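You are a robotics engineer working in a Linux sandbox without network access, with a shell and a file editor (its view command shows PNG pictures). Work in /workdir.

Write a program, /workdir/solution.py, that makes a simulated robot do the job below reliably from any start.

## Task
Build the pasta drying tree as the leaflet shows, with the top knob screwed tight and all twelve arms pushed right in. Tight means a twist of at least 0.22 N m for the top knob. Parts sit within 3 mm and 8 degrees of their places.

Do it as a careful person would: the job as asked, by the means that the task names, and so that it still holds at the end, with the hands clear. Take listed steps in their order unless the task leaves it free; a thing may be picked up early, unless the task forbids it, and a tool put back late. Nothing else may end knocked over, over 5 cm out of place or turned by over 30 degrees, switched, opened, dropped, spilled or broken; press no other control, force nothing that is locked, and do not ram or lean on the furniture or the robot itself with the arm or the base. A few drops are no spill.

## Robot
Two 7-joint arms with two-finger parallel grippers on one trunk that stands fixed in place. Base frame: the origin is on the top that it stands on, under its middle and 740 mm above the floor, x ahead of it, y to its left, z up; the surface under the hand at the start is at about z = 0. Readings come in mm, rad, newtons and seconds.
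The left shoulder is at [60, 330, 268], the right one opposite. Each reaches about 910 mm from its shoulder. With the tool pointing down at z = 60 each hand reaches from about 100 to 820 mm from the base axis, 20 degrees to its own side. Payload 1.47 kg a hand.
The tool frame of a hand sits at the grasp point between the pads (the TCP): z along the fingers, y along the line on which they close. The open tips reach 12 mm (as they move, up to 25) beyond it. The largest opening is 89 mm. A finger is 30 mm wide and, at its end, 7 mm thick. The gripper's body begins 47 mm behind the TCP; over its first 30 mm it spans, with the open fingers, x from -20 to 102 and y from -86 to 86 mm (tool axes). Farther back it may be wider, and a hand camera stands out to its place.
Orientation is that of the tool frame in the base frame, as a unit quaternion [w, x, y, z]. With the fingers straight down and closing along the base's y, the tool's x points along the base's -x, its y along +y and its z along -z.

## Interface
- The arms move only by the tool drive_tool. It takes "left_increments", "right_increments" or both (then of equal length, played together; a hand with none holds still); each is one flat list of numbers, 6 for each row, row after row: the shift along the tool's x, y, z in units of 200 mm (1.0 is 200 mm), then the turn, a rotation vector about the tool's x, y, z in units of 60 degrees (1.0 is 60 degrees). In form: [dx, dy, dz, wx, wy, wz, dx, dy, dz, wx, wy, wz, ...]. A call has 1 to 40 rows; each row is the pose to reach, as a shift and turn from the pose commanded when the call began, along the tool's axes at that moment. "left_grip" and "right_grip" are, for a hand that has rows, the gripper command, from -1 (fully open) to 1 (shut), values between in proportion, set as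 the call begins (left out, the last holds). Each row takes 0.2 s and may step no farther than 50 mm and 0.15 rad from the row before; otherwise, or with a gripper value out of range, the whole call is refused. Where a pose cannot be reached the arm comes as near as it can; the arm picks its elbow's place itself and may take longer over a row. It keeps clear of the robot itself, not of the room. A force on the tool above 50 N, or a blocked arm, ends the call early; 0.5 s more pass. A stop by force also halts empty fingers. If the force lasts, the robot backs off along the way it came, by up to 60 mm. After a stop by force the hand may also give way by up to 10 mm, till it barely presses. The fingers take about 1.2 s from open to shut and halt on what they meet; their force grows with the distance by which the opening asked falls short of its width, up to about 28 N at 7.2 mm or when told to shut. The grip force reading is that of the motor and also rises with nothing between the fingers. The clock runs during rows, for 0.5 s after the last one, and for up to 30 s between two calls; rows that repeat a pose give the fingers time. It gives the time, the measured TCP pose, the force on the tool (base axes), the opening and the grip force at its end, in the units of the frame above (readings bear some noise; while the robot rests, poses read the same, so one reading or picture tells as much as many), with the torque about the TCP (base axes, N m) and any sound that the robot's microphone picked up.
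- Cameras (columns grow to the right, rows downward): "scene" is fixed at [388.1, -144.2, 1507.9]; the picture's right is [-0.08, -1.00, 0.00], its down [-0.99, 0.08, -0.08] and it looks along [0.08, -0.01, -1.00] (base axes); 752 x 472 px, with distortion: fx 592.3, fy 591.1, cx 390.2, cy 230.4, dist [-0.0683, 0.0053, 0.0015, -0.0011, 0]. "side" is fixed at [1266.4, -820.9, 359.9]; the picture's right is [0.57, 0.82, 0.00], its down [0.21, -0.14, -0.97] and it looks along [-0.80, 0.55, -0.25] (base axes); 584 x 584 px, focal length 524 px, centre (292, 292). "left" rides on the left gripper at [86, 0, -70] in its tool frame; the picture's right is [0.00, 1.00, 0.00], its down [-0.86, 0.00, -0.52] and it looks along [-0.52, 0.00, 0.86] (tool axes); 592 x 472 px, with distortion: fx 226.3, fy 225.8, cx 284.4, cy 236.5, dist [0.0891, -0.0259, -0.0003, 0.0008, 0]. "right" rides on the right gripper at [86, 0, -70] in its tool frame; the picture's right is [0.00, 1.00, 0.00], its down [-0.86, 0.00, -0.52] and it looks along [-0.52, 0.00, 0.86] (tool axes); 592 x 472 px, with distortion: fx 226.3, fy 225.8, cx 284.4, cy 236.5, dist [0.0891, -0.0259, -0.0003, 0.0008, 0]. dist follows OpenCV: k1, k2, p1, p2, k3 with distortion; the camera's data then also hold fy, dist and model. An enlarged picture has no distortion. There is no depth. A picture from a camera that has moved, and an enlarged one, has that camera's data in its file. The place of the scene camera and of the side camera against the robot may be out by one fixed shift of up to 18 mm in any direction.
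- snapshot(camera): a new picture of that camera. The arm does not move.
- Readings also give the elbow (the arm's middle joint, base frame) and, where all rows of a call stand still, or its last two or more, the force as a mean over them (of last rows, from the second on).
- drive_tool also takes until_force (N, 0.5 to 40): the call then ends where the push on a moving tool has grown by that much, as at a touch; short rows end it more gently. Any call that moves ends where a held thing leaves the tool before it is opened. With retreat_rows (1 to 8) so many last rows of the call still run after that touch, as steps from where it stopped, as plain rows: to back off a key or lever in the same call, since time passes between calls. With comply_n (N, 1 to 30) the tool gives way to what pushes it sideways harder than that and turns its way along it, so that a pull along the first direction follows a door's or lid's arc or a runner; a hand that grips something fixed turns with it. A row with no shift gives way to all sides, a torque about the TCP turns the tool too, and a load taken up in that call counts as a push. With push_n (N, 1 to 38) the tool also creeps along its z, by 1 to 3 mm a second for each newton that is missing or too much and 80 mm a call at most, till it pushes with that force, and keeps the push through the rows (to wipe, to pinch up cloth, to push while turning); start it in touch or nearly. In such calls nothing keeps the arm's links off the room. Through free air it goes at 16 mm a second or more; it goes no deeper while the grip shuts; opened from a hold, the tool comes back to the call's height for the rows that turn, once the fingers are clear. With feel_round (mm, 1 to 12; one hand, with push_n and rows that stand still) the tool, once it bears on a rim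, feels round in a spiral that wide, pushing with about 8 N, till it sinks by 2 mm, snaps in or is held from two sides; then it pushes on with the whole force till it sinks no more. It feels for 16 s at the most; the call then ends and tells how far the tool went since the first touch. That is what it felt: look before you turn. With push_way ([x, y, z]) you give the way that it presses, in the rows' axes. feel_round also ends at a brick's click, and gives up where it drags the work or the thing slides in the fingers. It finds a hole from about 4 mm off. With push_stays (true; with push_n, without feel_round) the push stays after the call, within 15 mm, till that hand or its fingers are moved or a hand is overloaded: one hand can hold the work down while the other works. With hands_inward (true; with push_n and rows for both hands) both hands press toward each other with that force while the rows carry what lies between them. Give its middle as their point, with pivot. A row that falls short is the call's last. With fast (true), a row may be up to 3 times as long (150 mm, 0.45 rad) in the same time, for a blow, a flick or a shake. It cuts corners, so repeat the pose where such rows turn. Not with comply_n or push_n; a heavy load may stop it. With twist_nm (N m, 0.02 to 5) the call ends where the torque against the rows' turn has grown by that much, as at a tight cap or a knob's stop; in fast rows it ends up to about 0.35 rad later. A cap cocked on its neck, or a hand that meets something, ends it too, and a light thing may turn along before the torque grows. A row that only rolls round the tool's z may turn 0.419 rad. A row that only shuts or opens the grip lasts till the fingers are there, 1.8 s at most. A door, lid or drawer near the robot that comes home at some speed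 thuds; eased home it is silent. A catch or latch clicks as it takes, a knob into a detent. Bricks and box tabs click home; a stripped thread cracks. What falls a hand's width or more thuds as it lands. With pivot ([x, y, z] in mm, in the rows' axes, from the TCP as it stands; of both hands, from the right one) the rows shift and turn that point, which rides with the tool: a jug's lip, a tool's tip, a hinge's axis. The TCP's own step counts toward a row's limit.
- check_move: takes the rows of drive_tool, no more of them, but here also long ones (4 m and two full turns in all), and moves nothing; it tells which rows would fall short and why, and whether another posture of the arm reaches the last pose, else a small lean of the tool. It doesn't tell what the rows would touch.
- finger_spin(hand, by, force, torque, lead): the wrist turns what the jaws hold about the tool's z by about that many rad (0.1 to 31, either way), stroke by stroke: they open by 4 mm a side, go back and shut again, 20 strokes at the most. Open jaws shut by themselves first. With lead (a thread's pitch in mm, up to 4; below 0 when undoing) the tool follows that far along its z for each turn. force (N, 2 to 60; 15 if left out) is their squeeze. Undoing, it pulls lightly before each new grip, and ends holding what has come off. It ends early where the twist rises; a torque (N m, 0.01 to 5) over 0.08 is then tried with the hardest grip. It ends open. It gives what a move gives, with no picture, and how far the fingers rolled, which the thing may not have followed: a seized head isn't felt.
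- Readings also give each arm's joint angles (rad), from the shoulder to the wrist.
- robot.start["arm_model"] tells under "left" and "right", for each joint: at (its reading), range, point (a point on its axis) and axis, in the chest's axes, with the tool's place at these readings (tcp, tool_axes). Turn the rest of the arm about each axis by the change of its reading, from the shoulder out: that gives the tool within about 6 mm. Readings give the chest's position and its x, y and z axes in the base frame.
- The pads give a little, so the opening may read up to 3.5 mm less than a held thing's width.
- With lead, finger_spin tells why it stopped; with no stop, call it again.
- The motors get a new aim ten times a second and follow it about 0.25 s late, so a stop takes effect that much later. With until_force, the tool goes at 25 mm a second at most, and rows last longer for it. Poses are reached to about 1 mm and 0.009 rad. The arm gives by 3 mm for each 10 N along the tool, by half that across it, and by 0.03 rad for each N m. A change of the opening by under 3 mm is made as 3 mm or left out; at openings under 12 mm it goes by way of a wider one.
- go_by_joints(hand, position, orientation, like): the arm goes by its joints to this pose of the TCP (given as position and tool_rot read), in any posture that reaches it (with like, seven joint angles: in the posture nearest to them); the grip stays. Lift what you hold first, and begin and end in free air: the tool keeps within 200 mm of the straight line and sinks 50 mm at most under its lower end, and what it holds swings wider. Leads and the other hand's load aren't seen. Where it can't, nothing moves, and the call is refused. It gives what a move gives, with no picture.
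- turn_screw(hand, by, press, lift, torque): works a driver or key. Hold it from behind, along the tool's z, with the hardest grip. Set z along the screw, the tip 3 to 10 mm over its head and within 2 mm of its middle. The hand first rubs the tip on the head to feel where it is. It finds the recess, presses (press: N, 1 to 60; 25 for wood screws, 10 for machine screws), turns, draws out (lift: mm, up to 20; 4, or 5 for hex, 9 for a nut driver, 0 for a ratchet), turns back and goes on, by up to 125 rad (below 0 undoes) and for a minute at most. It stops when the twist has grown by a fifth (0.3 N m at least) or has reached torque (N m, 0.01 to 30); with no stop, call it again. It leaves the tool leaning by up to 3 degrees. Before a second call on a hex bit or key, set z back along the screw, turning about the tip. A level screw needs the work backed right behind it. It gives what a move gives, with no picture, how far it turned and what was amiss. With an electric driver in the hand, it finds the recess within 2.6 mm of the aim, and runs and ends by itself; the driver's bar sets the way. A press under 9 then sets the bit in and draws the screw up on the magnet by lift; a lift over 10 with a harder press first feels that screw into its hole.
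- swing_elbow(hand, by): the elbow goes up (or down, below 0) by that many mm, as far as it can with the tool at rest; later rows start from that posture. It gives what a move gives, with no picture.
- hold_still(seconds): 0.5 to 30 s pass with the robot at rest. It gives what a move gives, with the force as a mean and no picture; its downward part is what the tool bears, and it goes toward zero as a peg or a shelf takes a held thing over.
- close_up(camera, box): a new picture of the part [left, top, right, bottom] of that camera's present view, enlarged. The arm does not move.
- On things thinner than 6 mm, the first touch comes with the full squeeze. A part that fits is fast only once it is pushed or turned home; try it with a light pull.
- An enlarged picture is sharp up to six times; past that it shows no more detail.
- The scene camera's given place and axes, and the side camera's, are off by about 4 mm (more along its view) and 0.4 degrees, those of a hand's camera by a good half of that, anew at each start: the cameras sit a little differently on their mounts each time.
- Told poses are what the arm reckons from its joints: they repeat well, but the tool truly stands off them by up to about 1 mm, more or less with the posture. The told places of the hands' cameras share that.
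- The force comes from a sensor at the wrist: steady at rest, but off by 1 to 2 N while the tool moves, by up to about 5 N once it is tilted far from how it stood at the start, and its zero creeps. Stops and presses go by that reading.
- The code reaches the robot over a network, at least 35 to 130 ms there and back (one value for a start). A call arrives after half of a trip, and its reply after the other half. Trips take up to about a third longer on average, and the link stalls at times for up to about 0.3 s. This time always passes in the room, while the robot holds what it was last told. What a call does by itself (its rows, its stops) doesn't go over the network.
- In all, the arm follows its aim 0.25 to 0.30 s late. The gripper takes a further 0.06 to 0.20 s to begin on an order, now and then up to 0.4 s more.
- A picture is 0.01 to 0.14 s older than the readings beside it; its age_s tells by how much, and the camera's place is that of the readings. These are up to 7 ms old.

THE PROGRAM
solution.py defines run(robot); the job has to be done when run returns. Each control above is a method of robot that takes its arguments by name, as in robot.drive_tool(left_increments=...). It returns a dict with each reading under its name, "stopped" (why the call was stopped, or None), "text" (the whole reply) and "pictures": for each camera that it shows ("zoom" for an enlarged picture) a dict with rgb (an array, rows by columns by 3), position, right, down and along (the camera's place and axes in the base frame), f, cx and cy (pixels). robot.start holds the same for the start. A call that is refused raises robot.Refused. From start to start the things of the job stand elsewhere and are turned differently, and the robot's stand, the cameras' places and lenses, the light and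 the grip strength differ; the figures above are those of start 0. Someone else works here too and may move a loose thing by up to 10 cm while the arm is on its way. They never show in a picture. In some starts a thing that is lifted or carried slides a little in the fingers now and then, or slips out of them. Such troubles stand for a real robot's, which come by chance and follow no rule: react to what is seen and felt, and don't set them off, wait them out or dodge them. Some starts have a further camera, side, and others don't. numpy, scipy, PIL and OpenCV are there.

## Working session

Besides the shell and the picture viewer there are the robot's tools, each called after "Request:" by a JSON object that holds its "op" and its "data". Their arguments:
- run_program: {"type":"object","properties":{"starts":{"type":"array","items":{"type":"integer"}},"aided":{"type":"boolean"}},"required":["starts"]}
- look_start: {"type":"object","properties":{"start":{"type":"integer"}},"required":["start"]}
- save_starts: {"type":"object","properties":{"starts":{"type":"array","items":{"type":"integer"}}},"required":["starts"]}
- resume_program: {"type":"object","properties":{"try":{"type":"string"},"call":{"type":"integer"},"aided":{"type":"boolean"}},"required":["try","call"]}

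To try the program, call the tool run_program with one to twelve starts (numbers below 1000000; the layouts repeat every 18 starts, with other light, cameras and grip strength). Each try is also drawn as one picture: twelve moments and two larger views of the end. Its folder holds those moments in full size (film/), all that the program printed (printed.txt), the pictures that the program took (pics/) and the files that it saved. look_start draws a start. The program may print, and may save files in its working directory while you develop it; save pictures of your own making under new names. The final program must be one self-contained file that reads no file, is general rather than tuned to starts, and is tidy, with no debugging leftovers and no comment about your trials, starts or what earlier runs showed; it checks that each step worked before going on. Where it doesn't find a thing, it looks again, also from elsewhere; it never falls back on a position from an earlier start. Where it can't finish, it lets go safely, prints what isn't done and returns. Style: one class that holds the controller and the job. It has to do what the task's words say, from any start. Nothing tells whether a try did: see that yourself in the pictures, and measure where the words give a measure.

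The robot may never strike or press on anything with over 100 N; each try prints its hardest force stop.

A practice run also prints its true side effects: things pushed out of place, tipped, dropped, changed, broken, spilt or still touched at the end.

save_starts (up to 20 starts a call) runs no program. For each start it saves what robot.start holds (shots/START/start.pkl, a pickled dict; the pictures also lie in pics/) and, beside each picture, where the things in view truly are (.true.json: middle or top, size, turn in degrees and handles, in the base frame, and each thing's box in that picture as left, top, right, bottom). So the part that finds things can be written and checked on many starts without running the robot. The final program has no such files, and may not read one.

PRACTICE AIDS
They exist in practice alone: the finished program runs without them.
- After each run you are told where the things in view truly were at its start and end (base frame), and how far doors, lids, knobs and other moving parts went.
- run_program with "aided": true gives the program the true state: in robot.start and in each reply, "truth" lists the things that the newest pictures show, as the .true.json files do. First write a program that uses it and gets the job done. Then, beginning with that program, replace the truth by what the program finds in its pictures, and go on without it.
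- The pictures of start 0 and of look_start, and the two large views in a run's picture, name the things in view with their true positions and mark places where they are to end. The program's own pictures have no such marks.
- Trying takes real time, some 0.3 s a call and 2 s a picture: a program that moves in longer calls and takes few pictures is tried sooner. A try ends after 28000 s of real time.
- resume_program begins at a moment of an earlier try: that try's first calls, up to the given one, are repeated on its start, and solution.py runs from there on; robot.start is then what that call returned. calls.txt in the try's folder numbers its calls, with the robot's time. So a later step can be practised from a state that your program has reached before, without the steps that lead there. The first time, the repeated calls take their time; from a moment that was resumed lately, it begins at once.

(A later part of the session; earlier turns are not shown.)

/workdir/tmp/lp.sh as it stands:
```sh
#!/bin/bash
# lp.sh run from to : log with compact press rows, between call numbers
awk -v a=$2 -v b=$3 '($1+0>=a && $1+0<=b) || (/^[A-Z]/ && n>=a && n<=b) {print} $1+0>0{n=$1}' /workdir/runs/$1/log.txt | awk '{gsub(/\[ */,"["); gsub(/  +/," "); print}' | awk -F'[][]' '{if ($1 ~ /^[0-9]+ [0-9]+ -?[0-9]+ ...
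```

```bash
cd /workdir; cat src/c_vision.py; grep -n "^def " src/c_find.py; sed -n '/^def envelope/,/^def /p;/^def racked/,/^def /p;/^def lying/,/^def /p;/^def short_of/,/^def /p;/^def capsule(/,/^def /p' src/c_find.py
```

```text
def pixels(picture, points):
    """Where points of the base frame show in a picture."""
    C = put(inv(picture['eye']), points)
    x, y = (C[..., i] / np.maximum(C[..., 2], 1) for i in (0, 1))
    if 'dist' in picture:
        k1, k2, p1, p2, k3 = picture['dist']
        r = np.minimum(x * x + y * y, 3)
        s = 1 + k1 * r + k2 * r ** 2 + k3 * r ** 3
        x, y = x * s + 2 * p1 * x * y + p2 * (r + 2 * x * x), y * s + p1 * (r + 2 * y * y) + 2 * p2 * x * y
    return np.stack([picture['cx'] + picture['f'] * x, picture['cy'] + picture.get('fy', picture['f']) * y], -1)


def sample(image, at):
    return cv2.remap(image, np.float32(at), None, cv2.INTER_LINEAR, borderMode=cv2.BORDER_REPLICATE)


def unblocked(eye, points, balls):
    """Tells which points no ball hides from the eye."""
    rays, centres = points - eye, balls[:, :3] - eye
    dot = unit(rays) @ centres.T
    along = np.clip(dot, 0, np.linalg.norm(rays, axis=-1)[..., None])
    return ((centres ** 2).sum(1) + along * (along - 2 * dot) > balls[:, 3] ** 2).all(-1)


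def in_sight(picture, points):
    """Tells which points lie within a picture and not behind the robot."""
    if points.size > 12000:
        return np.concatenate([in_sight(picture, half) for half in np.array_split(points, 2)])
    at, eye, balls = pixels(picture, points), picture['eye'][:3, 3], picture['blockers']
    return (unblocked(eye, points, balls) & (at > 4).all(-1) & (at < np.array(picture['rgb'].shape[1::-1]) - 5).all(-1)
            & ((points - eye) @ picture['eye'][:3, 1] < .74 * ((points - eye) @ picture['eye'][:3, 2])))


def rim(radius, hexagon, n):
    """Points round a circle or a hexagon, and the directions of the line there."""
    if hexagon:
        corners = np.array([heading(k * 60 * DEG) for k in range(7)]) * radius / np.cos(30 * DEG)
        sides = np.diff(corners, axis=0)
        points = corners[:6, None] + sides[:, None] * np.linspace(.2, .8, n // 6)[:, None]
        return points.reshape(-1, 3), np.repeat(unit(sides), n // 6, 0)
    a = (np.arange(n) + .5) * 2 * np.pi / n
    return np.c_[np.cos(a), np.sin(a), 0 * a] * radius, np.c_[-np.sin(a), np.cos(a), 0 * a]


def covered(shape, eye, points):
    """Tells which points a shape hides from the eye; all in the shape's frame."""
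    hidden, rays = np.zeros(len(points), bool), eye - points + 1e-9
    for low, high, radius, fillet, _ in shape.get('solids', ()):
        skin = .3 + .4 * fillet
        first, last = np.sort([(low + skin - points[:, 2]) / rays[:, 2], (high - skin - points[:, 2]) / rays[:, 2]], 0)
        first, last = np.maximum(first, 0), np.minimum(last, 1)
        t = np.clip(-(points * rays)[:, :2].sum(1) / (rays[:, :2] ** 2).sum(1), first, last)
        hidden |= (first < last) & (np.linalg.norm((points + t[:, None] * rays)[:, :2], axis=1) < radius - skin)
    return hidden


def outline(shape, eye):
    """Points on the edges that a shape shows to the eye, and the edges' directions; all in the shape's frame."""
    edges = [(np.linspace(a, b, 12), np.tile(unit(b - a), (12, 1))) for a, b in shape.get('lines', ())]
    away, toward = np.hypot(*eye[:2]), bearing(eye)
    for low, high, radius, fillet, hexagon in shape.get('solids', ()):
        if hexagon:
            corners = np.arange(6) * 60 * DEG
            front = away * np.cos(toward - corners - 30 * DEG) > radius
            shown = front | np.roll(front, 1) if np.linalg.norm(eye) < 200 else front != np.roll(front, 1)
            flanks = [heading(a) * radius / np.cos(30 * DEG) for a in corners[shown]]
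        else:
            flanks = [heading(toward + side * np.arccos(radius / away)) * radius for side in (1, -1) if away > radius]
        heights = np.linspace(low + fillet + .5, high - fillet - .5, int(np.clip((high - low) / 3, 6, 40)))
        edges += [(flank + heights[:, None] * UP, np.tile(UP, (len(heights), 1))) for flank in flanks]
        for z, side in ((low + fillet, -1), (high - fillet, 1)):
            points, along = rim(radius - fillet, hexagon, 48 if radius < 25 else 96)
            points[:, 2] = z
            outward, normal = np.cross(along, UP), unit(np.cross(along, eye - points))
            normal *= np.sign((normal * (outward + side * UP)).sum(1))[:, None]
            grazed = ((normal * outward).sum(1) > -1e-3) & (normal[:, 2] * side > -1e-3)
            edges.append(((points + fillet * normal)[grazed], along[grazed]))
    for T, radius, hexagon in shape.get('holes', ()):
        if unit(eye - T[:3, 3]) @ T[:3, 2] > .25:
            points, along = rim(radius, hexagon, 36)
            edges.append((put(T, points), along @ T[:3, :3].T))
    return tuple(np.vstack(part) for part in zip(*edges))


def fit(scene, sigma, search=True):
    """Adjusts parameters till the edges of a scene lie on the edges in its pictures.

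    scene(x) lists (shape, pose, picture); sigma tells how far each parameter may be from zero.
    Returns the parameters and, for each entry of the scene, the share of its edges that were found."""
    sigma, random = np.array(sigma, float), np.random.default_rng(0)
    n = len(sigma)
    x = np.zeros(n)
    for stage in range(-2 * search, 4):
        entries, moved = scene(x * sigma), [scene((x + 1e-3 * e) * sigma) for e in np.eye(n)]
        J, probes = [], []
        for i, (shape, T, picture) in enumerate(entries):
            eye = picture['eye'][:3, 3]
            points, along = outline(shape, put(inv(T), eye))
            seen = in_sight(picture, put(T, points))
            for other, S, shown_in in entries:
                if shown_in is picture:
                    seen &= ~covered(other, put(inv(S), eye), put(inv(S) @ T, points))
            points, along = points[seen], along[seen]
            at = pixels(picture, put(T, points))
            tangent = unit(pixels(picture, put(T, points + .1 * along)) - at)
            normal = tangent[:, ::-1] * [1, -1]
            J.append(np.stack([((pixels(m[i][2], put(m[i][1], points)) - at) * normal).sum(1) * 1e3 for m in moved], 1))
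            probes.append((picture, at, tangent, normal))
        owner, J = np.repeat(np.arange(len(J)), [len(j) for j in J]), np.vstack(J)
        if len(J) < 12:
            return x * sigma, np.zeros(len(entries))
        spread = (1, .4, 0)[min(stage + 2, 2)]
        span = int(np.clip(2.5 * spread * np.linalg.norm(J, axis=1).max(), 8, 120))
        steps, rows = np.arange(-span, span + 1.), np.arange(len(J))
        profiles = np.vstack([sum(sample(picture['log'], (at + a * tangent)[:, None] + normal[:, None] * steps[:, None])
                                  for a in (-2, 0, 2)) / 3 for picture, at, tangent, normal in probes if len(at)])
        contrast, slope = (np.linalg.norm(ndimage.gaussian_filter1d(p, 1., axis=1, order=1, mode='nearest'), axis=2)
                           for p in (profiles, np.exp(profiles)))
        edge = contrast / (contrast + .05)
        if spread:
            best, scatter = np.zeros(n), np.eye(n) * spread ** 2
            for blur in (span / 16, span / 32, 1, .7):
                trials = np.vstack([best, random.multivariate_normal(best, scatter, 1200)])
                columns = np.clip(np.rint(trials @ J.T) + span, 0, 2 * span).astype(int)
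                score = (ndimage.gaussian_filter1d(edge, max(blur, .7), axis=1)[rows, columns].mean(1)
                         - .002 * ((trials + x) ** 2).sum(1))
                elite = trials[np.argsort(-score)[:25]]
                best, scatter = elite[0], np.cov(elite.T).reshape(n, n) * 1.5 + np.eye(n) * 1e-6
            x = x + best
            continue
        width = 3 if stage < 2 else 2
        j = np.argmax((contrast * np.exp(-.5 * (steps / width) ** 2))[:, 1:-1], 1) + 1
        for _ in range(2):
            j = np.clip(j + np.sign(slope[rows, j + 1] - slope[rows, j - 1]).astype(int)
                        * (np.maximum(slope[rows, j + 1], slope[rows, j - 1]) > slope[rows, j]), 1, 2 * span - 1)
        a, b, c = slope[rows, j - 1], slope[rows, j], slope[rows, j + 1]
        gap = steps[j] + np.clip(.5 * (a - c) / np.minimum(a - 2 * b + c, -1e-9), -.5, .5)
        trust, change = edge[rows, j] * (b >= np.maximum(a, c)), np.zeros(n)
        for _ in range(4):
            weighted = J.T * trust / (1 + ((gap - J @ change) * 2 / width) ** 2) ** 2
            change = np.linalg.solve(weighted @ J + 2 * np.eye(n), weighted @ gap - 2 * x)
        x = x + change
    found = (np.abs(gap - J @ change) < 1.5) & (trust > .2)
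    return x * sigma, np.bincount(owner, found, len(entries)) / np.maximum(np.bincount(owner, None, len(entries)), 20)
3:def tint(picture, points):
9:def top_view(picture, middle, radius, height):
18:def peaks(score, least, apart):
24:def spot_rods(feature, seen, width, length, beside):
40:def spot_discs(feature, seen, radii):
48:def bulk(name):
53:def length(name):
57:def middle(name, T):
61:def racked(T):
66:def short_of(name, T, distance):
71:def capsule(name, T):
76:def envelope(tree, hubs):
83:def in_the_way(part, sites):
88:def cover(name):
96:def lying(name, T, x):
103:def looks_like(picture, name, T, ends=False):
124:def find_parts(picture, names, centre, radius):
def racked(T):
    """Tells whether an arm lies in a rack."""
    return middle('arm', T)[2] > 19 and abs(T[2, 2]) < 2.5 * DEG


def short_of(name, T, distance):
def short_of(name, T, distance):
    """The tool's pose on its way to take a part at T: rods are neared from above, other parts along the fingers."""
    return shift(z=distance) @ T if name in RODS else T @ shift(z=-distance)


def capsule(name, T):
def capsule(name, T):
    """A capsule that roughly covers a part."""
    return np.r_[put(T, [4 * UP, (length(name) - 4) * UP]).ravel(), max(solid[2] for solid in SHAPES[name]['solids'])]


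def envelope(tree, hubs):
def envelope(tree, hubs):
    """Capsules for the whole trunk and for the circles on which the arms of so many hubs end."""
    rims = [put(tree, rim(158, False, 12)[0] + z * UP) for z in (223, 271)[:hubs]]
    return np.vstack([capsule(name, tree @ SEATS[name]) for name in SEATS]
                     + [np.c_[ring, np.roll(ring, 1, 0), np.full(12, 8)] for ring in rims])


def in_the_way(part, sites):
def lying(name, T, x):
    """Moves a part on the table: across and along, about the vertical and, where x goes on, by height and pitch."""
    x, half = np.r_[x, 0, 0], shift(z=length(name) / 2)
    about = turn(y=x[2]) @ turn(x=x[4]) if name in RODS else turn(z=x[2])
    return shift(*(x[0] * T[:3, 0] + x[1] * np.cross(T[:3, 0], UP) + x[3] * UP)) @ T @ half @ about @ inv(half)


def looks_like(picture, name, T, ends=False):
```

```bash
cd /workdir; cat tmp/pr.py tmp/lg.sh; cat tmp/t33.py; ls runs/028_start82 | head -80; cat dev/dv.py
```

```text
"""pr.py run from to: one line for each press series: force; per row (sum of z, mean push)"""
import sys,re,numpy as np
run=sys.argv[1]; a,b=int(sys.argv[2]),int(sys.argv[3]); cur=None; rows=[]
def flush():
    global rows
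    if rows and cur>0:
        z=np.array([r[1][2::3] for r in rows]); f=np.array([r[3][2::3] for r in rows]); k=f.mean(1)>1
        print(rows[0][0],'F',cur,' '.join(f'{zz.sum():.1f}:{ff.mean():.0f}' for zz,ff in zip(z[k],f[k])),'| end',z[-1],'side',np.delete(rows[-1][3],np.s_[2::3]))
    elif rows: print(rows[0][0],'   F',cur,'end',rows[-1][1][2::3],rows[-1][3][2::3])
    rows=[]
for l in open(f'/workdir/runs/{run}/log.txt'):
    m=re.match(r'(\d+) \d+ +(-?\d+) \[(.*?)\] \[(.*?)\] \[(.*?)\]',l); n=l.split()[0] if l.strip() else ''
    if n.isdigit(): last=int(n)
    if not a<=last<=b: continue
    if m:
        if int(m[2])!=cur: flush(); cur=int(m[2])
        rows.append((m[1],*[np.array(m[i].split(),float) for i in (3,4,5)]))
    else:
        flush()
        if re.search('==|Could|pressed|inspect|hold|locate|pair',l): print(re.sub(' +',' ',l.rstrip())[:150])
flush()
#!/bin/bash
# lg.sh run from to [width]: log without press rows
bash /workdir/tmp/lp.sh $1 $2 $3 ${4:-200} | grep -v -E "^[0-9]+ [0-9]+ +-?[0-9]+ +[-0-9]"
import sys,re,glob; sys.path.insert(0,'/workdir/dev')
from dv import *
out=[]
for run in sorted(glob.glob('/workdir/runs/028_*')):
    L=open(run+'/log.txt').read().split('\n'); hole=None
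    for i,l in enumerate(L):
        m=re.match(r'(\d+) \d+ face (\d+)',l)
        if not m: continue
        hole=int(m[2]); pics={}; series=[]; cur=None
        for k in L[i+1:]:
            if re.search('inspect|==|Could|put_away',k): break
            a=re.match(r'(\d+) \d+ +locate (\w+)',k)
            if a and not series: pics[a[2]]=int(a[1])
            a=re.match(r'(\d+) \d+ +(-?\d+) \[(.*?)\] \[(.*?)\] \[(.*?)\]',k)
            if a:
                if int(a[2])!=cur: series.append([int(a[2])]); cur=int(a[2])
                series[-1][1:]=[np.array(a[3].split(),float),np.array(a[5].split(),float)]
        if len(series)>=2 and len(pics)==2: out.append(dict(run=run,hole=hole,pics=pics,series=series))
pickle.dump(out,open('/workdir/tmp/tries.pkl','wb'))
for o in out:
    S=o['series']; print(o['run'][-2:],o['pics']['left'],o['hole'],' | '.join(f"{a[1][2::3].sum():.0f} "+''.join('I' if f<-1.2 else '.' for f in b[2][2::3]) for a,b in zip(S[::2],S[1::2]) if a[0]==18))
calls.txt
ck0000.pkl
ck0022.pkl
ck0046.pkl
ck0082.pkl
ck0100.pkl
ck0122.pkl
ck0140.pkl
ck0175.pkl
ck0256.pkl
ck0360.pkl
ck0408.pkl
ck0421.pkl
ck0445.pkl
ck0525.pkl
ck0542.pkl
ck0744.pkl
ck0959.pkl
ck1131.pkl
ck1301.pkl
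ck1470.pkl
ck1646.pkl
ck1832.pkl
ent0027_1.pkl
ent0037_2.pkl
ent0037_3.pkl
ent0046_4.pkl
ent0051_5.pkl
ent0062_6.pkl
ent0062_7.pkl
ent0082_8.pkl
ent0086_9.pkl
ent0094_0.pkl
ent0094_1.pkl
ent0106_2.pkl
ent0116_3.pkl
ent0116_4.pkl
ent0126_5.pkl
ent0134_6.pkl
ent0134_7.pkl
ent0147_8.pkl
ent0166_0.pkl
ent0166_9.pkl
ent0262_1.pkl
ent0268_2.pkl
ent0279_3.pkl
ent0292_4.pkl
ent0292_5.pkl
ent0293_6.pkl
ent0293_7.pkl
ent0335_0.pkl
ent0335_1.pkl
ent0335_2.pkl
ent0335_3.pkl
ent0335_8.pkl
ent0335_9.pkl
ent0366_4.pkl
ent0374_5.pkl
ent0380_6.pkl
ent0386_7.pkl
ent0399_8.pkl
ent0411_9.pkl
ent0433_0.pkl
ent0436_1.pkl
ent0448_2.pkl
ent0461_3.pkl
ent0461_4.pkl
ent0462_5.pkl
ent0462_6.pkl
ent0502_0.pkl
ent0502_1.pkl
ent0502_2.pkl
ent0502_7.pkl
ent0502_8.pkl
ent0502_9.pkl
ent0530_3.pkl
ent0538_4.pkl
ent0542_5.pkl
ent0556_6.pkl
ent0560_7.pkl
"""offline helpers"""
import sys,pickle,glob,json,time
import numpy as np, cv2
np.set_printoptions(precision=2,suppress=True,linewidth=220)
def load(*files):
    g={}
    for f in files: exec(compile(open('/workdir/src/'+f).read(),f,'exec'),g)
    return g
def truth(s):
    T={}
    for f in glob.glob(f'/workdir/shots/{s%18}/pics/*.true.json'):
        for t in json.load(open(f))['things']: T[(t['name'],tuple(t['centre']))]=t
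    return list(T.values())
def pictures(g,s,kind=None):
    """survey pictures of run 013 with calibrated mounts"""
    from types import SimpleNamespace as NS
    G=NS(**g); D=pickle.load(open(f'/workdir/runs/013_start{s}/survey.pkl','rb')); out=[]; M={}
    fb=np.array([(x,sd*51,z,9) for x in(-6,6) for sd in(1,-1) for z in range(-22,14,6)]+[(0,sd*y,z,r) for sd in(1,-1) for y,z,r in((58,-32,20),(70,-48,22))],float)
    for d in D:
        p=d['p']; p['log']=np.log(cv2.GaussianBlur(p['rgb'].astype(np.float32),(0,0),.7)+25); h=d['h']
        if h not in M:
            q=dict(p,eye=G.CAMERA,blockers=np.zeros((0,4))); x,_=G.fit(lambda x:[(G.FINGERS,G.shift(*x),q)],[2,2,2]); M[h]=G.shift(*-x)@G.CAMERA
        u,_,v=np.linalg.svd(np.c_[p['right'],p['down'],p['along']]); p['told']=G.pose(p['position'],u@v)
        p['eye']=d['T']@M[h]; B=[np.c_[G.put(d['T'],fb[:,:3]),fb[:,3]]]
        for k in G.HANDS:
            t=G.ARM_BALLS*[1,1,G.MIRROR[k][0],1,1]
            t=t[t[:,0]<7] if k==h else np.vstack([t,[(7,0,50,-15,30),(7,0,-50,-15,30)]])
            P,R=G.link_frames(k,d['q'][k]); l=t[:,0].astype(int); B.append(np.c_[P[0,l]+np.einsum('kij,kj->ki',R[0,l],t[:,1:4]),t[:,4]])
        B+=[np.linspace(m[[0,1,2,6]],m[3:],n) for m,n in zip(G.MAST,(2,4,14,5))]
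        p['blockers']=np.vstack(B); p['kind']=d['kind']; p['h']=h
        if kind in(None,d['kind']): out.append(p)
    return out
def true_parts(g,s):
    from types import SimpleNamespace as NS
    G=NS(**g); out=[]
    for t in truth(s):
        n=t['name']; c=np.array(t['centre']); a=t['yaw']*G.DEG
        if 'arm' in n: u=G.heading(a); out.append(('arm',G.level(c-75*u,u)))
        elif 'post' in n or 'wand' in n: u=G.heading(a+np.pi/2); out.append((n.split()[1],G.level(c-t['size'][2]/2*u,u)))
        else: out.append(('foot' if 'foot' in n else 'spacer' if 'spacer' in n else n.split()[0],G.shift(c[0],c[1],0)@G.turn(z=a-(30*G.DEG if 'foot' in n else 0))))
    return out
STARTS=[18,19,20,21,22,23,24,25,26,27,28,35]
ALL='a_head.py b_geom.py b_parts.py c_vision.py c_find.py c_room.py'.split()
def builder(ck):
    """an offline builder from a checkpoint"""
    from types import SimpleNamespace as NS
    g={}; src=''.join(open(f'/workdir/src/{n}.py').read() for n in 'a_head b_geom b_parts c_vision c_find c_room d_robot e_see f_job g_arms h_main'.split())
    exec(compile(src,'all','exec'),g)
    D=pickle.load(open(ck,'rb')); b=g['TreeBuilder'](NS(start=D['now'])); b.__dict__.update(D)
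    b.cloud=np.float64(b.cloud)
    for k in ('known','bare','unseen'):
        a=getattr(b,k); a=a*2 if k=='bare' and a.dtype==bool else a; setattr(b,k,np.pad(a,[(0,n-m) for n,m in zip(g['MAP_SHAPE'],a.shape)]))
    if len(b.cloud): b.update_map()
    b.log=lambda *a: print(*a); b.draw=lambda *a: None
    return b,NS(**g)
def dumps(pattern):
    for f in sorted(glob.glob('/workdir/runs/'+pattern)):
        p=pickle.load(open(f,'rb')); p['file']=f; p['log']=np.log(cv2.GaussianBlur(p['rgb'].astype(np.float32),(0,0),.7)+25)
        import os
        e=sorted(glob.glob(f.replace('/pic','/ent')[:-4]+'*'),key=os.path.getmtime); p['ents']=[pickle.load(open(x,'rb')) for x in e]; p['ent']=p['ents'][-1] if e else None
        yield p
```

```bash
cd /workdir; bash tmp/lp.sh 028_start82 744 960 170 | cut -c1-175 | head -130; python3 tmp/t33.py
```

```text
744 1032 == push in 6 arms cpu 37 real 1589 mem 330
744 1032 pair 4 -100 1.65
744 1032 choose_arm left 1.96 ('left', array([214.59, 118.41, 22. ]), False)
749 1038 measure arm [215.88 118.53 22. ] [151.28 0. ] [0.95, 0.59] (0.96, 21.6, 0.3) True
751 1043 ! drive_tool stopped in row 14 (left hand): the force on the tool changed by as much as was asked
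753 1045 take left arm [1.88 -0.04 -1.92] 11.6
755 1048 choose_arm right 13.45 ('right', array([676.74, -341.73, 6. ]), True)
758 1051 measure arm [674.43 -341.08 20.87] [130.24 0.74] [0.77, 0.57, 0.88] (0.88, 20.9, 0.7) True
758 1051 choose_arm right 3.91 ('right', array([674.43, -341.08, 20.87]), False)
764 1059 measure arm [673.63 -342.13 20.55] [130. 0.75] [0.77, 0.62, 0.94] (0.94, 20.6, 0.7) True
766 1064 ! drive_tool stopped in row 14 (right hand): the force on the tool changed by as much as was asked
768 1066 take right arm [1.07 0.14 -2.41] 11.6
770 1069 face 4 1.31
789 1095 hold left arm 0.74 0.85 [-1.45 0.03 1.28 0.42 0.14 -0. ] tip [-1.3 -0.42 1.09] 
789 1095 locate left [-0.46 0.69 -0.46] [-0.25 -0.45 -0.11] [0.9 0.44 0.58 0.74 0. 0.15 0.7 0.73]
790 1095 hold right arm 0.79 0.81 [-0.95 0.02 0.05 -0.41 0.87 -0. ] tip [-0.01 0.46 -1.16] 
790 1095 locate right [0.16 -0.11 -1.12] [-0.13 0.76 -0.22] [0.94 0.8 0.79 0.3 0.78 0.62 0. 0.79]
793 1099 18  0.2 -0.6 32.8 0.4 -0.2 33.2 | 0. 0. 0. 0. 0. 0.
794 1100 18  -0.4 0.2 30.4 0.4 0.1 30.7 | 0.2 0.1 -0. 0.3 0. 0.4
795 1101 18  0.1 0.9 28.6 -0.3 -0.7 28.7 | 0.2 0.1 0.4 0.3 0. 0.2
796 1102 18  -1.3 0.6 27.8 0.5 -0.3 28.1 | 0.5 1.2 3.4 0.5 -1.9 2.7
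797 1103 18  0.3 -0.6 26.1 -0.6 -0.1 25.3 | 0.4 1.5 3.4 0.2 -1.2 2.8
798 1104 18  -1.4 -0.7 26.2 0.5 0.2 25.4 | 0.8 1.7 7.6 0.4 -1.8 7.1
799 1105 18  -1.2 -1.5 26.7 0.3 0.6 24.5 | 0.6 0.9 10.9 0.9 -1.2 10.3
800 1106 18  -1.6 -1.6 27. 0.2 0.7 24.1 | 1.3 1.4 15.1 1.4 -1.4 14.4
801 1107 18  -1.5 -1.6 26.9 0.3 0.3 22.6 | 1.2 0.3 16.5 1. 0.1 15.9
802 1108 18  -1.3 -1.3 26.5 0.1 0.2 21.4 | 0.7 -0.6 16.4 0.9 0.2 16. 
803 1109 18  -1.1 -1.3 25.9 -0.1 0.2 20.5 | 0.6 -1.3 16.8 0.4 0.1 16.4
804 1110 18  -0.8 -0.5 25.1 -0.5 0.2 19.2 | 0.2 -1.5 16.2 0.1 -0.5 15.2
805 1111 18  -0.5 -0.1 24.7 -0.2 0.5 17.6 | 0.1 -1. 17. -0. -0.5 16. 
806 1112 18  -0.6 -0.2 24.8 -0.1 0.6 17.1 | -0.1 -1.1 17.7 -0.3 0.1 16.8
807 1113 18  0. 0.3 25.1 -1.1 0.4 16.7 | -0.3 -1.1 18.7 0. -0.1 18.1
807 1113 -3  0. 0.3 25.1 -1.1 0.4 16.7 | -0.3 -1.1 18.7 0. -0.1 18.1
808 1114 -3  0.9 1.3 24.6 -0.7 0.2 17.1 | -1.9 -1.5 10.8 -1.6 2. 10. 
809 1115 -3  1.8 2.4 24.3 -0.4 0.3 17.7 | -2. -0.6 5.2 -2.1 2. 3.9
810 1116 -3  5.5 2.4 24.3 1. -0.6 19.6 | 0.2 0.2 -0.1 0.6 2.4 -1.3
811 1117 -3  1.6 1.8 26. 0.5 -1.2 20.1 | 0.2 0.1 -0. 0.5 -0.7 -1.9
812 1118 -3  0.9 -0.2 28. 0.5 -1. 20.2 | 0.4 0. 0. 0.3 -0.7 -1.7
813 1119 -3  -0.5 0.3 30.1 0.1 -1.1 20.9 | 0.2 0.3 -0. 0.3 -1.7 -2.4
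814 1120 -3  -0.2 0.5 31. -0.5 -0.7 21.3 | 0.4 0.2 0. -0. -1.9 -2.5
815 1121 -3  0.2 -0.7 33.4 -0.6 -0.5 21.3 | 0.2 -0.1 0.2 0. -2.3 -2.6
816 1122 -3  0.1 0.1 34.5 -0. -0. 21.4 | 0.2 0. -0. -0.2 -1.8 -2.7
817 1123 -3  1. 0.2 36.4 0. 0.4 21.4 | 0.2 0.1 -0.1 0.1 -2. -2.9
818 1124 -3  -0. -0. 38.4 0.1 0.8 21.4 | 0.5 -0.2 -0.2 0.2 -1.1 -2.5
820 1126 18  0.3 -0.2 32.5 0.1 0.8 21.4 | 0. 0. 0. 0.2 -1.4 -2.6
821 1127 18  -0.4 -0.3 31.5 -0.2 1.1 21.8 | -0.1 -0.1 -0.1 0.2 0.7 -2.9
822 1128 18  -0.3 -0.3 31.6 -0.2 1. 21.9 | -0.1 -0.1 -0.2 -0.1 0.8 -2.8
823 1129 18  -0.5 0.3 30.6 -0.2 1. 21.9 | -0.2 0. -0.2 0.2 0.6 -2.8
824 1130 18  1.2 0.3 29.9 0.8 0.9 21.8 | -0.1 0.1 -0.1 -0.1 2.5 -2.8
825 1131 18  -0.3 -0.5 29. 0.3 0.2 21.9 | -0. 0. -0.1 0.4 1.9 -2.8
826 1132 18  -0.7 -0.3 28.4 -0.1 -0.1 21.7 | -0. -0.1 -0.1 0.5 2.4 -2.8
827 1133 18  0.3 0.7 27.8 0.2 -0.6 21.7 | -0.1 -0.3 -0.3 0.2 1.4 -2.9
828 1134 18  0.5 0.1 27. 0.2 -0.7 21.8 | 0.2 0.2 -0.2 0.3 1. -2.7
829 1135 18  0.2 -0.1 26.1 0.2 -0.8 21.8 | -0. -0.3 -0.2 0.3 1.1 -2.9
830 1136 18  -0.6 -0.4 25.2 -0.6 -1. 21.7 | -0.2 0. -0.4 0.6 -1.5 -2.7
831 1137 18  -0.8 0.7 24.3 -0.4 -0.5 20.1 | -0.2 -0.1 -0.3 0.7 -2. -1.1
832 1138 18  0.7 0.2 22.6 0.2 -0.4 20.6 | 0. 0. 0. 0.3 -1.2 -1.3
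833 1139 18  -0.1 -0.1 23. 0.3 -0.3 19.1 | 0.4 0. 3.1 0.3 -1.7 2.3
834 1140 18  -0.9 -0.5 23.7 0.8 0.1 18.7 | 1.2 0.6 7.2 1.4 -0.8 6.8
835 1141 18  -1.9 -0.3 23.8 0.7 0.6 18.1 | 1.7 0.7 12. 1.8 -1.7 11.4
836 1142 18  -2.1 -0.8 24.2 0.9 0.5 17.8 | 1.7 1.2 16. 2. -1.5 15.1
837 1143 18  -2.1 -0.9 25.1 0.5 0.6 17.1 | 1. 0.9 17.1 1.5 -0.3 16.5
838 1144 18  -1.8 -1.1 25.2 -0.1 0.7 16.9 | 1. 0.7 18.5 1.5 -0.2 18.2
838 1144 -3  -1.8 -1.1 25.2 -0.1 0.7 16.9 | 1. 0.7 18.5 1.5 -0.2 18.2
839 1145 -3  1.4 -0.5 25. -1.4 0.5 16.9 | -0.9 -1.4 10.4 -0.1 1. 10.4
840 1146 -3  2.4 1.2 24. -1. 0.6 17.7 | -1.4 -1. 3.9 -0.7 1.2 3.5
841 1147 -3  2.5 2.3 25.5 -0. 0.1 19.7 | 0. -0.2 -0.4 -0.1 2.4 -1.6
842 1148 -3  1.5 0.7 27.4 -0.3 -0.3 20.7 | -0.1 -0.1 -0.4 0.1 0.8 -2.1
843 1149 -3  1.3 0.1 28.8 0.2 -0.6 21.2 | -0.1 -0.1 -0.3 -0.1 1.8 -2.3
844 1150 -3  0.1 -0.3 30.3 -0.2 -0.8 21.6 | -0.2 -0.2 -0.3 0.4 0.3 -2.8
845 1151 -3  0.3 0.9 31.3 -0.3 -1. 21.7 | 0.1 -0.1 -0.2 0.6 -0.8 -3. 
846 1152 -3  0. -0.2 32.7 -0.1 -0.6 21.2 | 0.1 -0.2 -0.1 0.7 -2.5 -1.7
847 1153 -3  -0.2 -0. 35. -0.3 -0.2 21.7 | -0.1 0. -0.4 0.6 -2.5 -2.8
848 1154 -3  -0.7 0.2 36.1 -0.1 0. 21.7 | -0.2 0.2 -0.3 0.4 -2.4 -2.9
849 1155 -3  -0.1 0.5 37. -0.2 0.7 22.2 | -0. -0.1 -0.1 0.2 -0.6 -3.4
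850 1156 -3  0.8 -1.1 39.3 -0.3 0.7 22.2 | -0. -0.1 -0.2 0.2 -0.8 -3.2
852 1158 18  -0.7 0.5 33.3 -0.3 0.7 22.3 | 0. 0. 0. 0.5 -0.6 -3.2
853 1159 18  0.3 0.3 32.9 0.4 0.7 21.9 | 0.2 0.2 -0. -0.4 0.1 -3.1
854 1160 18  -0.4 0.4 31.8 0.6 0.6 22.1 | 0.2 -0.1 0.1 0.1 1.2 -3.7
855 1161 18  -0.3 0.4 31.8 0.5 0.4 22.1 | 0.1 0. 0.1 0.4 2.1 -2.9
856 1162 18  -0.3 -0.6 31.9 0.4 0.1 22.1 | 0.1 0.1 -0.1 0.2 2.2 -2.8
857 1163 18  0.8 0.7 30.3 -0.3 -0.3 22.  | 0.2 -0.1 -0. 0.6 0.9 -2.9
858 1164 18  -0.6 0.2 30.4 -0.7 -0.3 22.1 | 0.3 0. -0.1 0.2 -0.1 -3. 
859 1165 18  0.2 0.1 29.2 -0.7 -0.3 22.1 | 0.2 -0.2 0.2 0.3 -0.2 -3. 
860 1166 18  0.1 0.1 29.3 0.1 -0.3 22.2 | 0.2 -0.2 0.2 -0.4 0.1 -3.1
861 1167 18  -0.5 -0.1 28.2 0.2 -0.1 21.9 | 0.1 -0.3 0.1 0. 1. -2.1
862 1168 18  0.1 -0.1 27.7 0.7 -0.7 22.1 | 0.1 0.1 -0.3 -0.3 1. -2.8
863 1169 18  0.7 -0.1 26.9 -0.2 -0.5 22.  | 0.2 -0.3 0.3 0.5 -1.1 -2.4
864 1170 18  -0.4 -1.1 26.1 0.1 -0.6 22.2 | 0.3 0. 0.1 0.4 -1.2 -3. 
865 1170 18  0.1 0.8 25.5 -0.4 0.1 20.6 | 0.1 -0.1 0.2 0.4 -1.8 -1.6
866 1172 18  -0. -0. 24.8 0.5 -0.1 20.  | 0.3 -0.2 0.4 0.2 -0.5 -1.1
867 1173 18  0.2 0.2 22.9 0.5 -0.1 20.  | 0.4 -0.3 0.4 0.2 -0.6 -1.3
868 1174 18  0. -0.1 23. -0.2 0.2 19.  | 0.8 -0.6 2.8 0.9 -0.4 2.1
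869 1175 18  -1.7 -0.1 23.5 1.4 0.4 18.7 | 1. 0.3 6.2 1.1 -0.6 4.9
870 1176 18  -1.6 -0.2 23.8 0.4 0.5 18.3 | 1.6 0.9 10.3 1.3 -0.6 9.2
871 1176 18  -1.5 -0.6 24.3 -0. 0.2 17.6 | 1.6 1.6 13.9 1.9 -0.8 12.8
872 1178 18  -3.1 -0.7 25.3 1. 0.1 16.5 | 1.6 1.3 17.3 1.4 0. 16. 
873 1178 18  -1.7 -0.7 25.6 0.4 0.1 16.2 | 1.2 0.9 18. 1.1 -0.6 17.3
873 1178 -3  -1.7 -0.7 25.6 0.4 0.1 16.2 | 1.2 0.9 18. 1.1 -0.6 17.3
874 1180 -3  1.2 -0.6 25.4 -1.4 0.4 16.5 | 0.2 -1. 11. 0.8 -0.3 10.3
875 1180 -3  2.5 0.2 25.4 -1.7 0.5 16.5 | -0.9 -0.9 3.6 -0.2 0.6 3.1
876 1181 -3  4. 1.1 26. 0.3 0.5 18.  | 0.3 -0.1 0.2 0.1 1.6 -0.9
877 1182 -3  0.9 0.9 28.1 -0.2 -0.3 19.2 | 0.5 -0.1 0. 0.3 1.4 -1.2
878 1183 -3  0.1 -0.3 29.9 -0.6 -0.3 20.6 | 0.2 -0.1 0.2 0.5 0.3 -2.1
879 1184 -3  -0.2 1. 31.2 -0.1 -0.4 21.  | 0.3 -0.2 0. 0. 0.1 -2. 
880 1185 -3  0.8 0.1 32.8 0. -0.4 21.3 | 0. 0. 0.2 0.1 1. -2.4
881 1186 -3  -0.1 -0.4 34.5 -0.1 -0.4 21.4 | 0.1 -0.1 -0.1 -0.1 0.7 -2. 
882 1187 -3  -0.2 -0.7 35.9 -0.4 -0.5 22.1 | 0.2 -0.2 0.2 -0.1 -1.1 -3.3
883 1188 -3  0.5 1.6 38.5 -0.2 -0.2 22.1 | 0.3 0. 0. -0. -1.2 -3.1
884 1189 -3  -0.2 -0.6 39.9 0.4 -0.2 21.4 | 0.5 -0.1 -0.2 0.1 -1.2 -2.3
886 1192 18  0. 0.7 32.8 0.4 -0.2 21.4 | 0. 0. 0. -0.2 -0.9 -2.6
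887 1192 18  -0.3 -0.1 31.8 0.4 0.1 21.8 | 0. -0.5 0. -0.3 -1.6 -3.1
888 1194 18  -0. 0.1 31.6 -0.1 0.1 21.9 | 0.2 -0.5 -0. 0.2 -0.5 -2.6
889 1194 18  -0.6 0. 30.6 -0.2 -0. 21.9 | 0.2 -0.3 -0. 0. -0.3 -2.6
890 1195 18  0.6 0.2 30.3 -0.2 -0. 21.9 | 0.1 -0.3 0.1 -0.1 -0.2 -2.7
891 1196 18  0.6 -0.1 29.7 -0.1 0.1 22.1 | -0.1 -0.4 -0.1 -0.1 -0.6 -3.1
892 1197 18  -0.3 0.3 29.7 0.5 -0. 21.9 | 0.1 -0.3 0.1 -0.2 -0.4 -2.8
893 1198 18  0.2 1.1 27.8 0.5 -0. 21.9 | 0.1 -0.3 0.1 -0.2 -0.3 -2.8
894 1199 18  -0.4 -1.6 27.2 -0.1 0.2 21.9 | -0. -0.3 -0.1 0.4 -1. -2.7
895 1200 18  -0.1 0.5 27. 0.2 0.2 22.1 | -0. -0.2 -0.1 -0.1 -0.6 -3. 
896 1201 18  -0.6 0. 26.2 -0.1 0.4 21.6 | -0.2 -0.4 -0.1 -0.2 -0.6 -2.3
897 1202 18  0.7 -0.5 25.3 -0.1 0.3 21.6 | -0.1 -0.2 0. 0.1 -0.5 -2.5
898 1203 18  0.2 0.1 24.4 0.4 0.3 19.9 | 0.2 -0.3 -0.1 -0.2 0.3 -1.1
899 1204 18  -0.7 0.8 22.4 0.4 0.4 19.7 | 0.2 -0.5 -0. -0.1 0.2 -1.1
900 1205 18  -0.6 0.1 22.6 -0.5 0.3 19.2 | 0.3 0.3 2.6 0.8 1.1 2.1
901 1206 18  -1.7 0.1 23.2 0.3 0.2 18.7 | 1. 1.4 6.9 0.5 0.5 6. 
902 1207 18  -2.4 -0.6 24.1 0.4 0.3 17.7 | 0.3 1.1 10.6 0.5 0.3 9.8
903 1208 18  -2.8 -0.8 24.7 0.5 -0.1 17.  | 0.3 1.3 14. 0.3 -0.4 13.2
904 1209 18  -2.6 -0.9 25.3 0.4 0.4 16.1 | 0.1 1.8 17.9 0.3 0.7 16.5
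905 1210 18  -1.6 -1.2 25.7 -0.3 0.2 15.7 | 0. 1.5 18.2 0.7 0.1 17.1
72 302 11 46 II
72 493 1 35 II
72 613 9 37 II
72 729 10 58 II
72 848 8 58 .. | 58 .. | 58 .. | 58 .. | 58 ..
72 1004 8 50 I. | 50 I. | 50 I. | 50 I. | 49 I.
72 1134 8 42 I. | 42 I. | 42 I. | 42 I. | 42 I.
72 1314 8 41 I. | 41 I. | 41 I. | 40 I. | 40 I.
72 1500 8 41 I. | 41 I. | 40 I. | 41 I. | 40 I.
72 1671 8 41 I. | 41 I. | 41 I. | 41 I. | 40 I.
72 1848 8 41 I. | 41 I. | 41 I. | 41 I. | 41 I.
75 334 11 45 II
75 457 1 44 .I | 44 .I | 38 II
75 660 3 37 II
75 801 4 53 I. | 53 I. | 53 I. | 53 I. | 52 I.
75 944 4 42 I. | 42 I. | 28 I. | 42 I. | 41 I.
75 1123 4 42 I. | 42 I. | 26 I. | 42 I. | 42 I.
75 1318 4 42 I. | 42 I. | 27 I. | 42 I. | 42 I.
75 1487 4 41 I. | 41 I. | 27 .. | 41 I. | 41 I.
75 1677 4 41 I. | 41 I. | 27 I. | 42 .. | 41 ..
75 1838 4 28 .. | 42 .. | 27 .. | 27 .. | 27 ..
76 359 9 50 I. | 50 II
76 514 11 58 .. | 43 .I | 36 II
76 704 1 37 II
76 829 2 50 I. | 44 II
76 1008 0 38 II
76 1174 10 47 II
78 309 3 38 II
78 432 1 38 II
78 546 11 36 II
78 648 0 46 II
78 788 10 44 II
80 394 1 47 II
80 538 11 36 II
80 662 9 46 II
80 826 10 44 .I | 43 .I | 32 II
80 1057 8 45 II
82 292 1 46 II
82 461 3 37 II
82 647 5 42 .I | 33 II
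82 789 4 42 .I | 42 .I | 42 .I | 41 .I | 26 .I
82 974 4 42 .I | 42 .I | 27 .I | 42 .I | 42 .I
82 1147 4 43 .I | 43 .I | 28 .I | 43 .I | 42 .I
82 1317 4 42 .I | 42 .I | 28 .I | 42 .I | 42 .I
82 1485 4 43 .I | 43 .I | 42 .I | 42 .I | 27 .I
82 1661 4 41 .I | 41 .I | 40 .I | 41 .I | 40 .I
82 1847 4 42 .I | 43 .I | 27 .I | 43 .I | 42 .I
83 513 3 37 II
83 629 5 37 II
83 767 7 47 .I | 44 .I | 34 II
83 992 6 37 II
83 1116 8 47 II
83 1271 10 47 II
85 315 9 37 II
85 446 7 46 II
85 565 5 54 .I | 53 .I | 53 .I | 53 .I | 52 .I
85 705 5 43 .I | 44 .I | 28 II
85 898 6 37 II
85 1053 4 38 II
86 321 1 46 II
86 448 11 37 II
86 590 9 46 II
86 729 10 46 II
86 873 8 46 II
87 285 1 43 .I | 43 .I | 27 II
87 478 11 36 II
87 645 9 37 II
87 790 8 59 .. | 59 .. | 49 I. | 48 I. | 48 I.
87 944 8 42 I. | 42 I. | 41 I. | 41 I. | 40 I.
87 1110 8 41 I. | 41 I. | 41 I. | 41 I. | 28 II
87 1402 6 47 II
87 1621 4 52 I. | 48 I. | 45 I. | 43 I. | 43 I.
87 1811 4 45 I. | 45 I. | 45 I. | 45 I. | 45 I.
87 1993 4 44 I. | 44 I. | 44 I. | 43 I. | 44 I.
87 2173 4 27 I. | 41 I. | 40 I. | 41 I. | 40 I.
```

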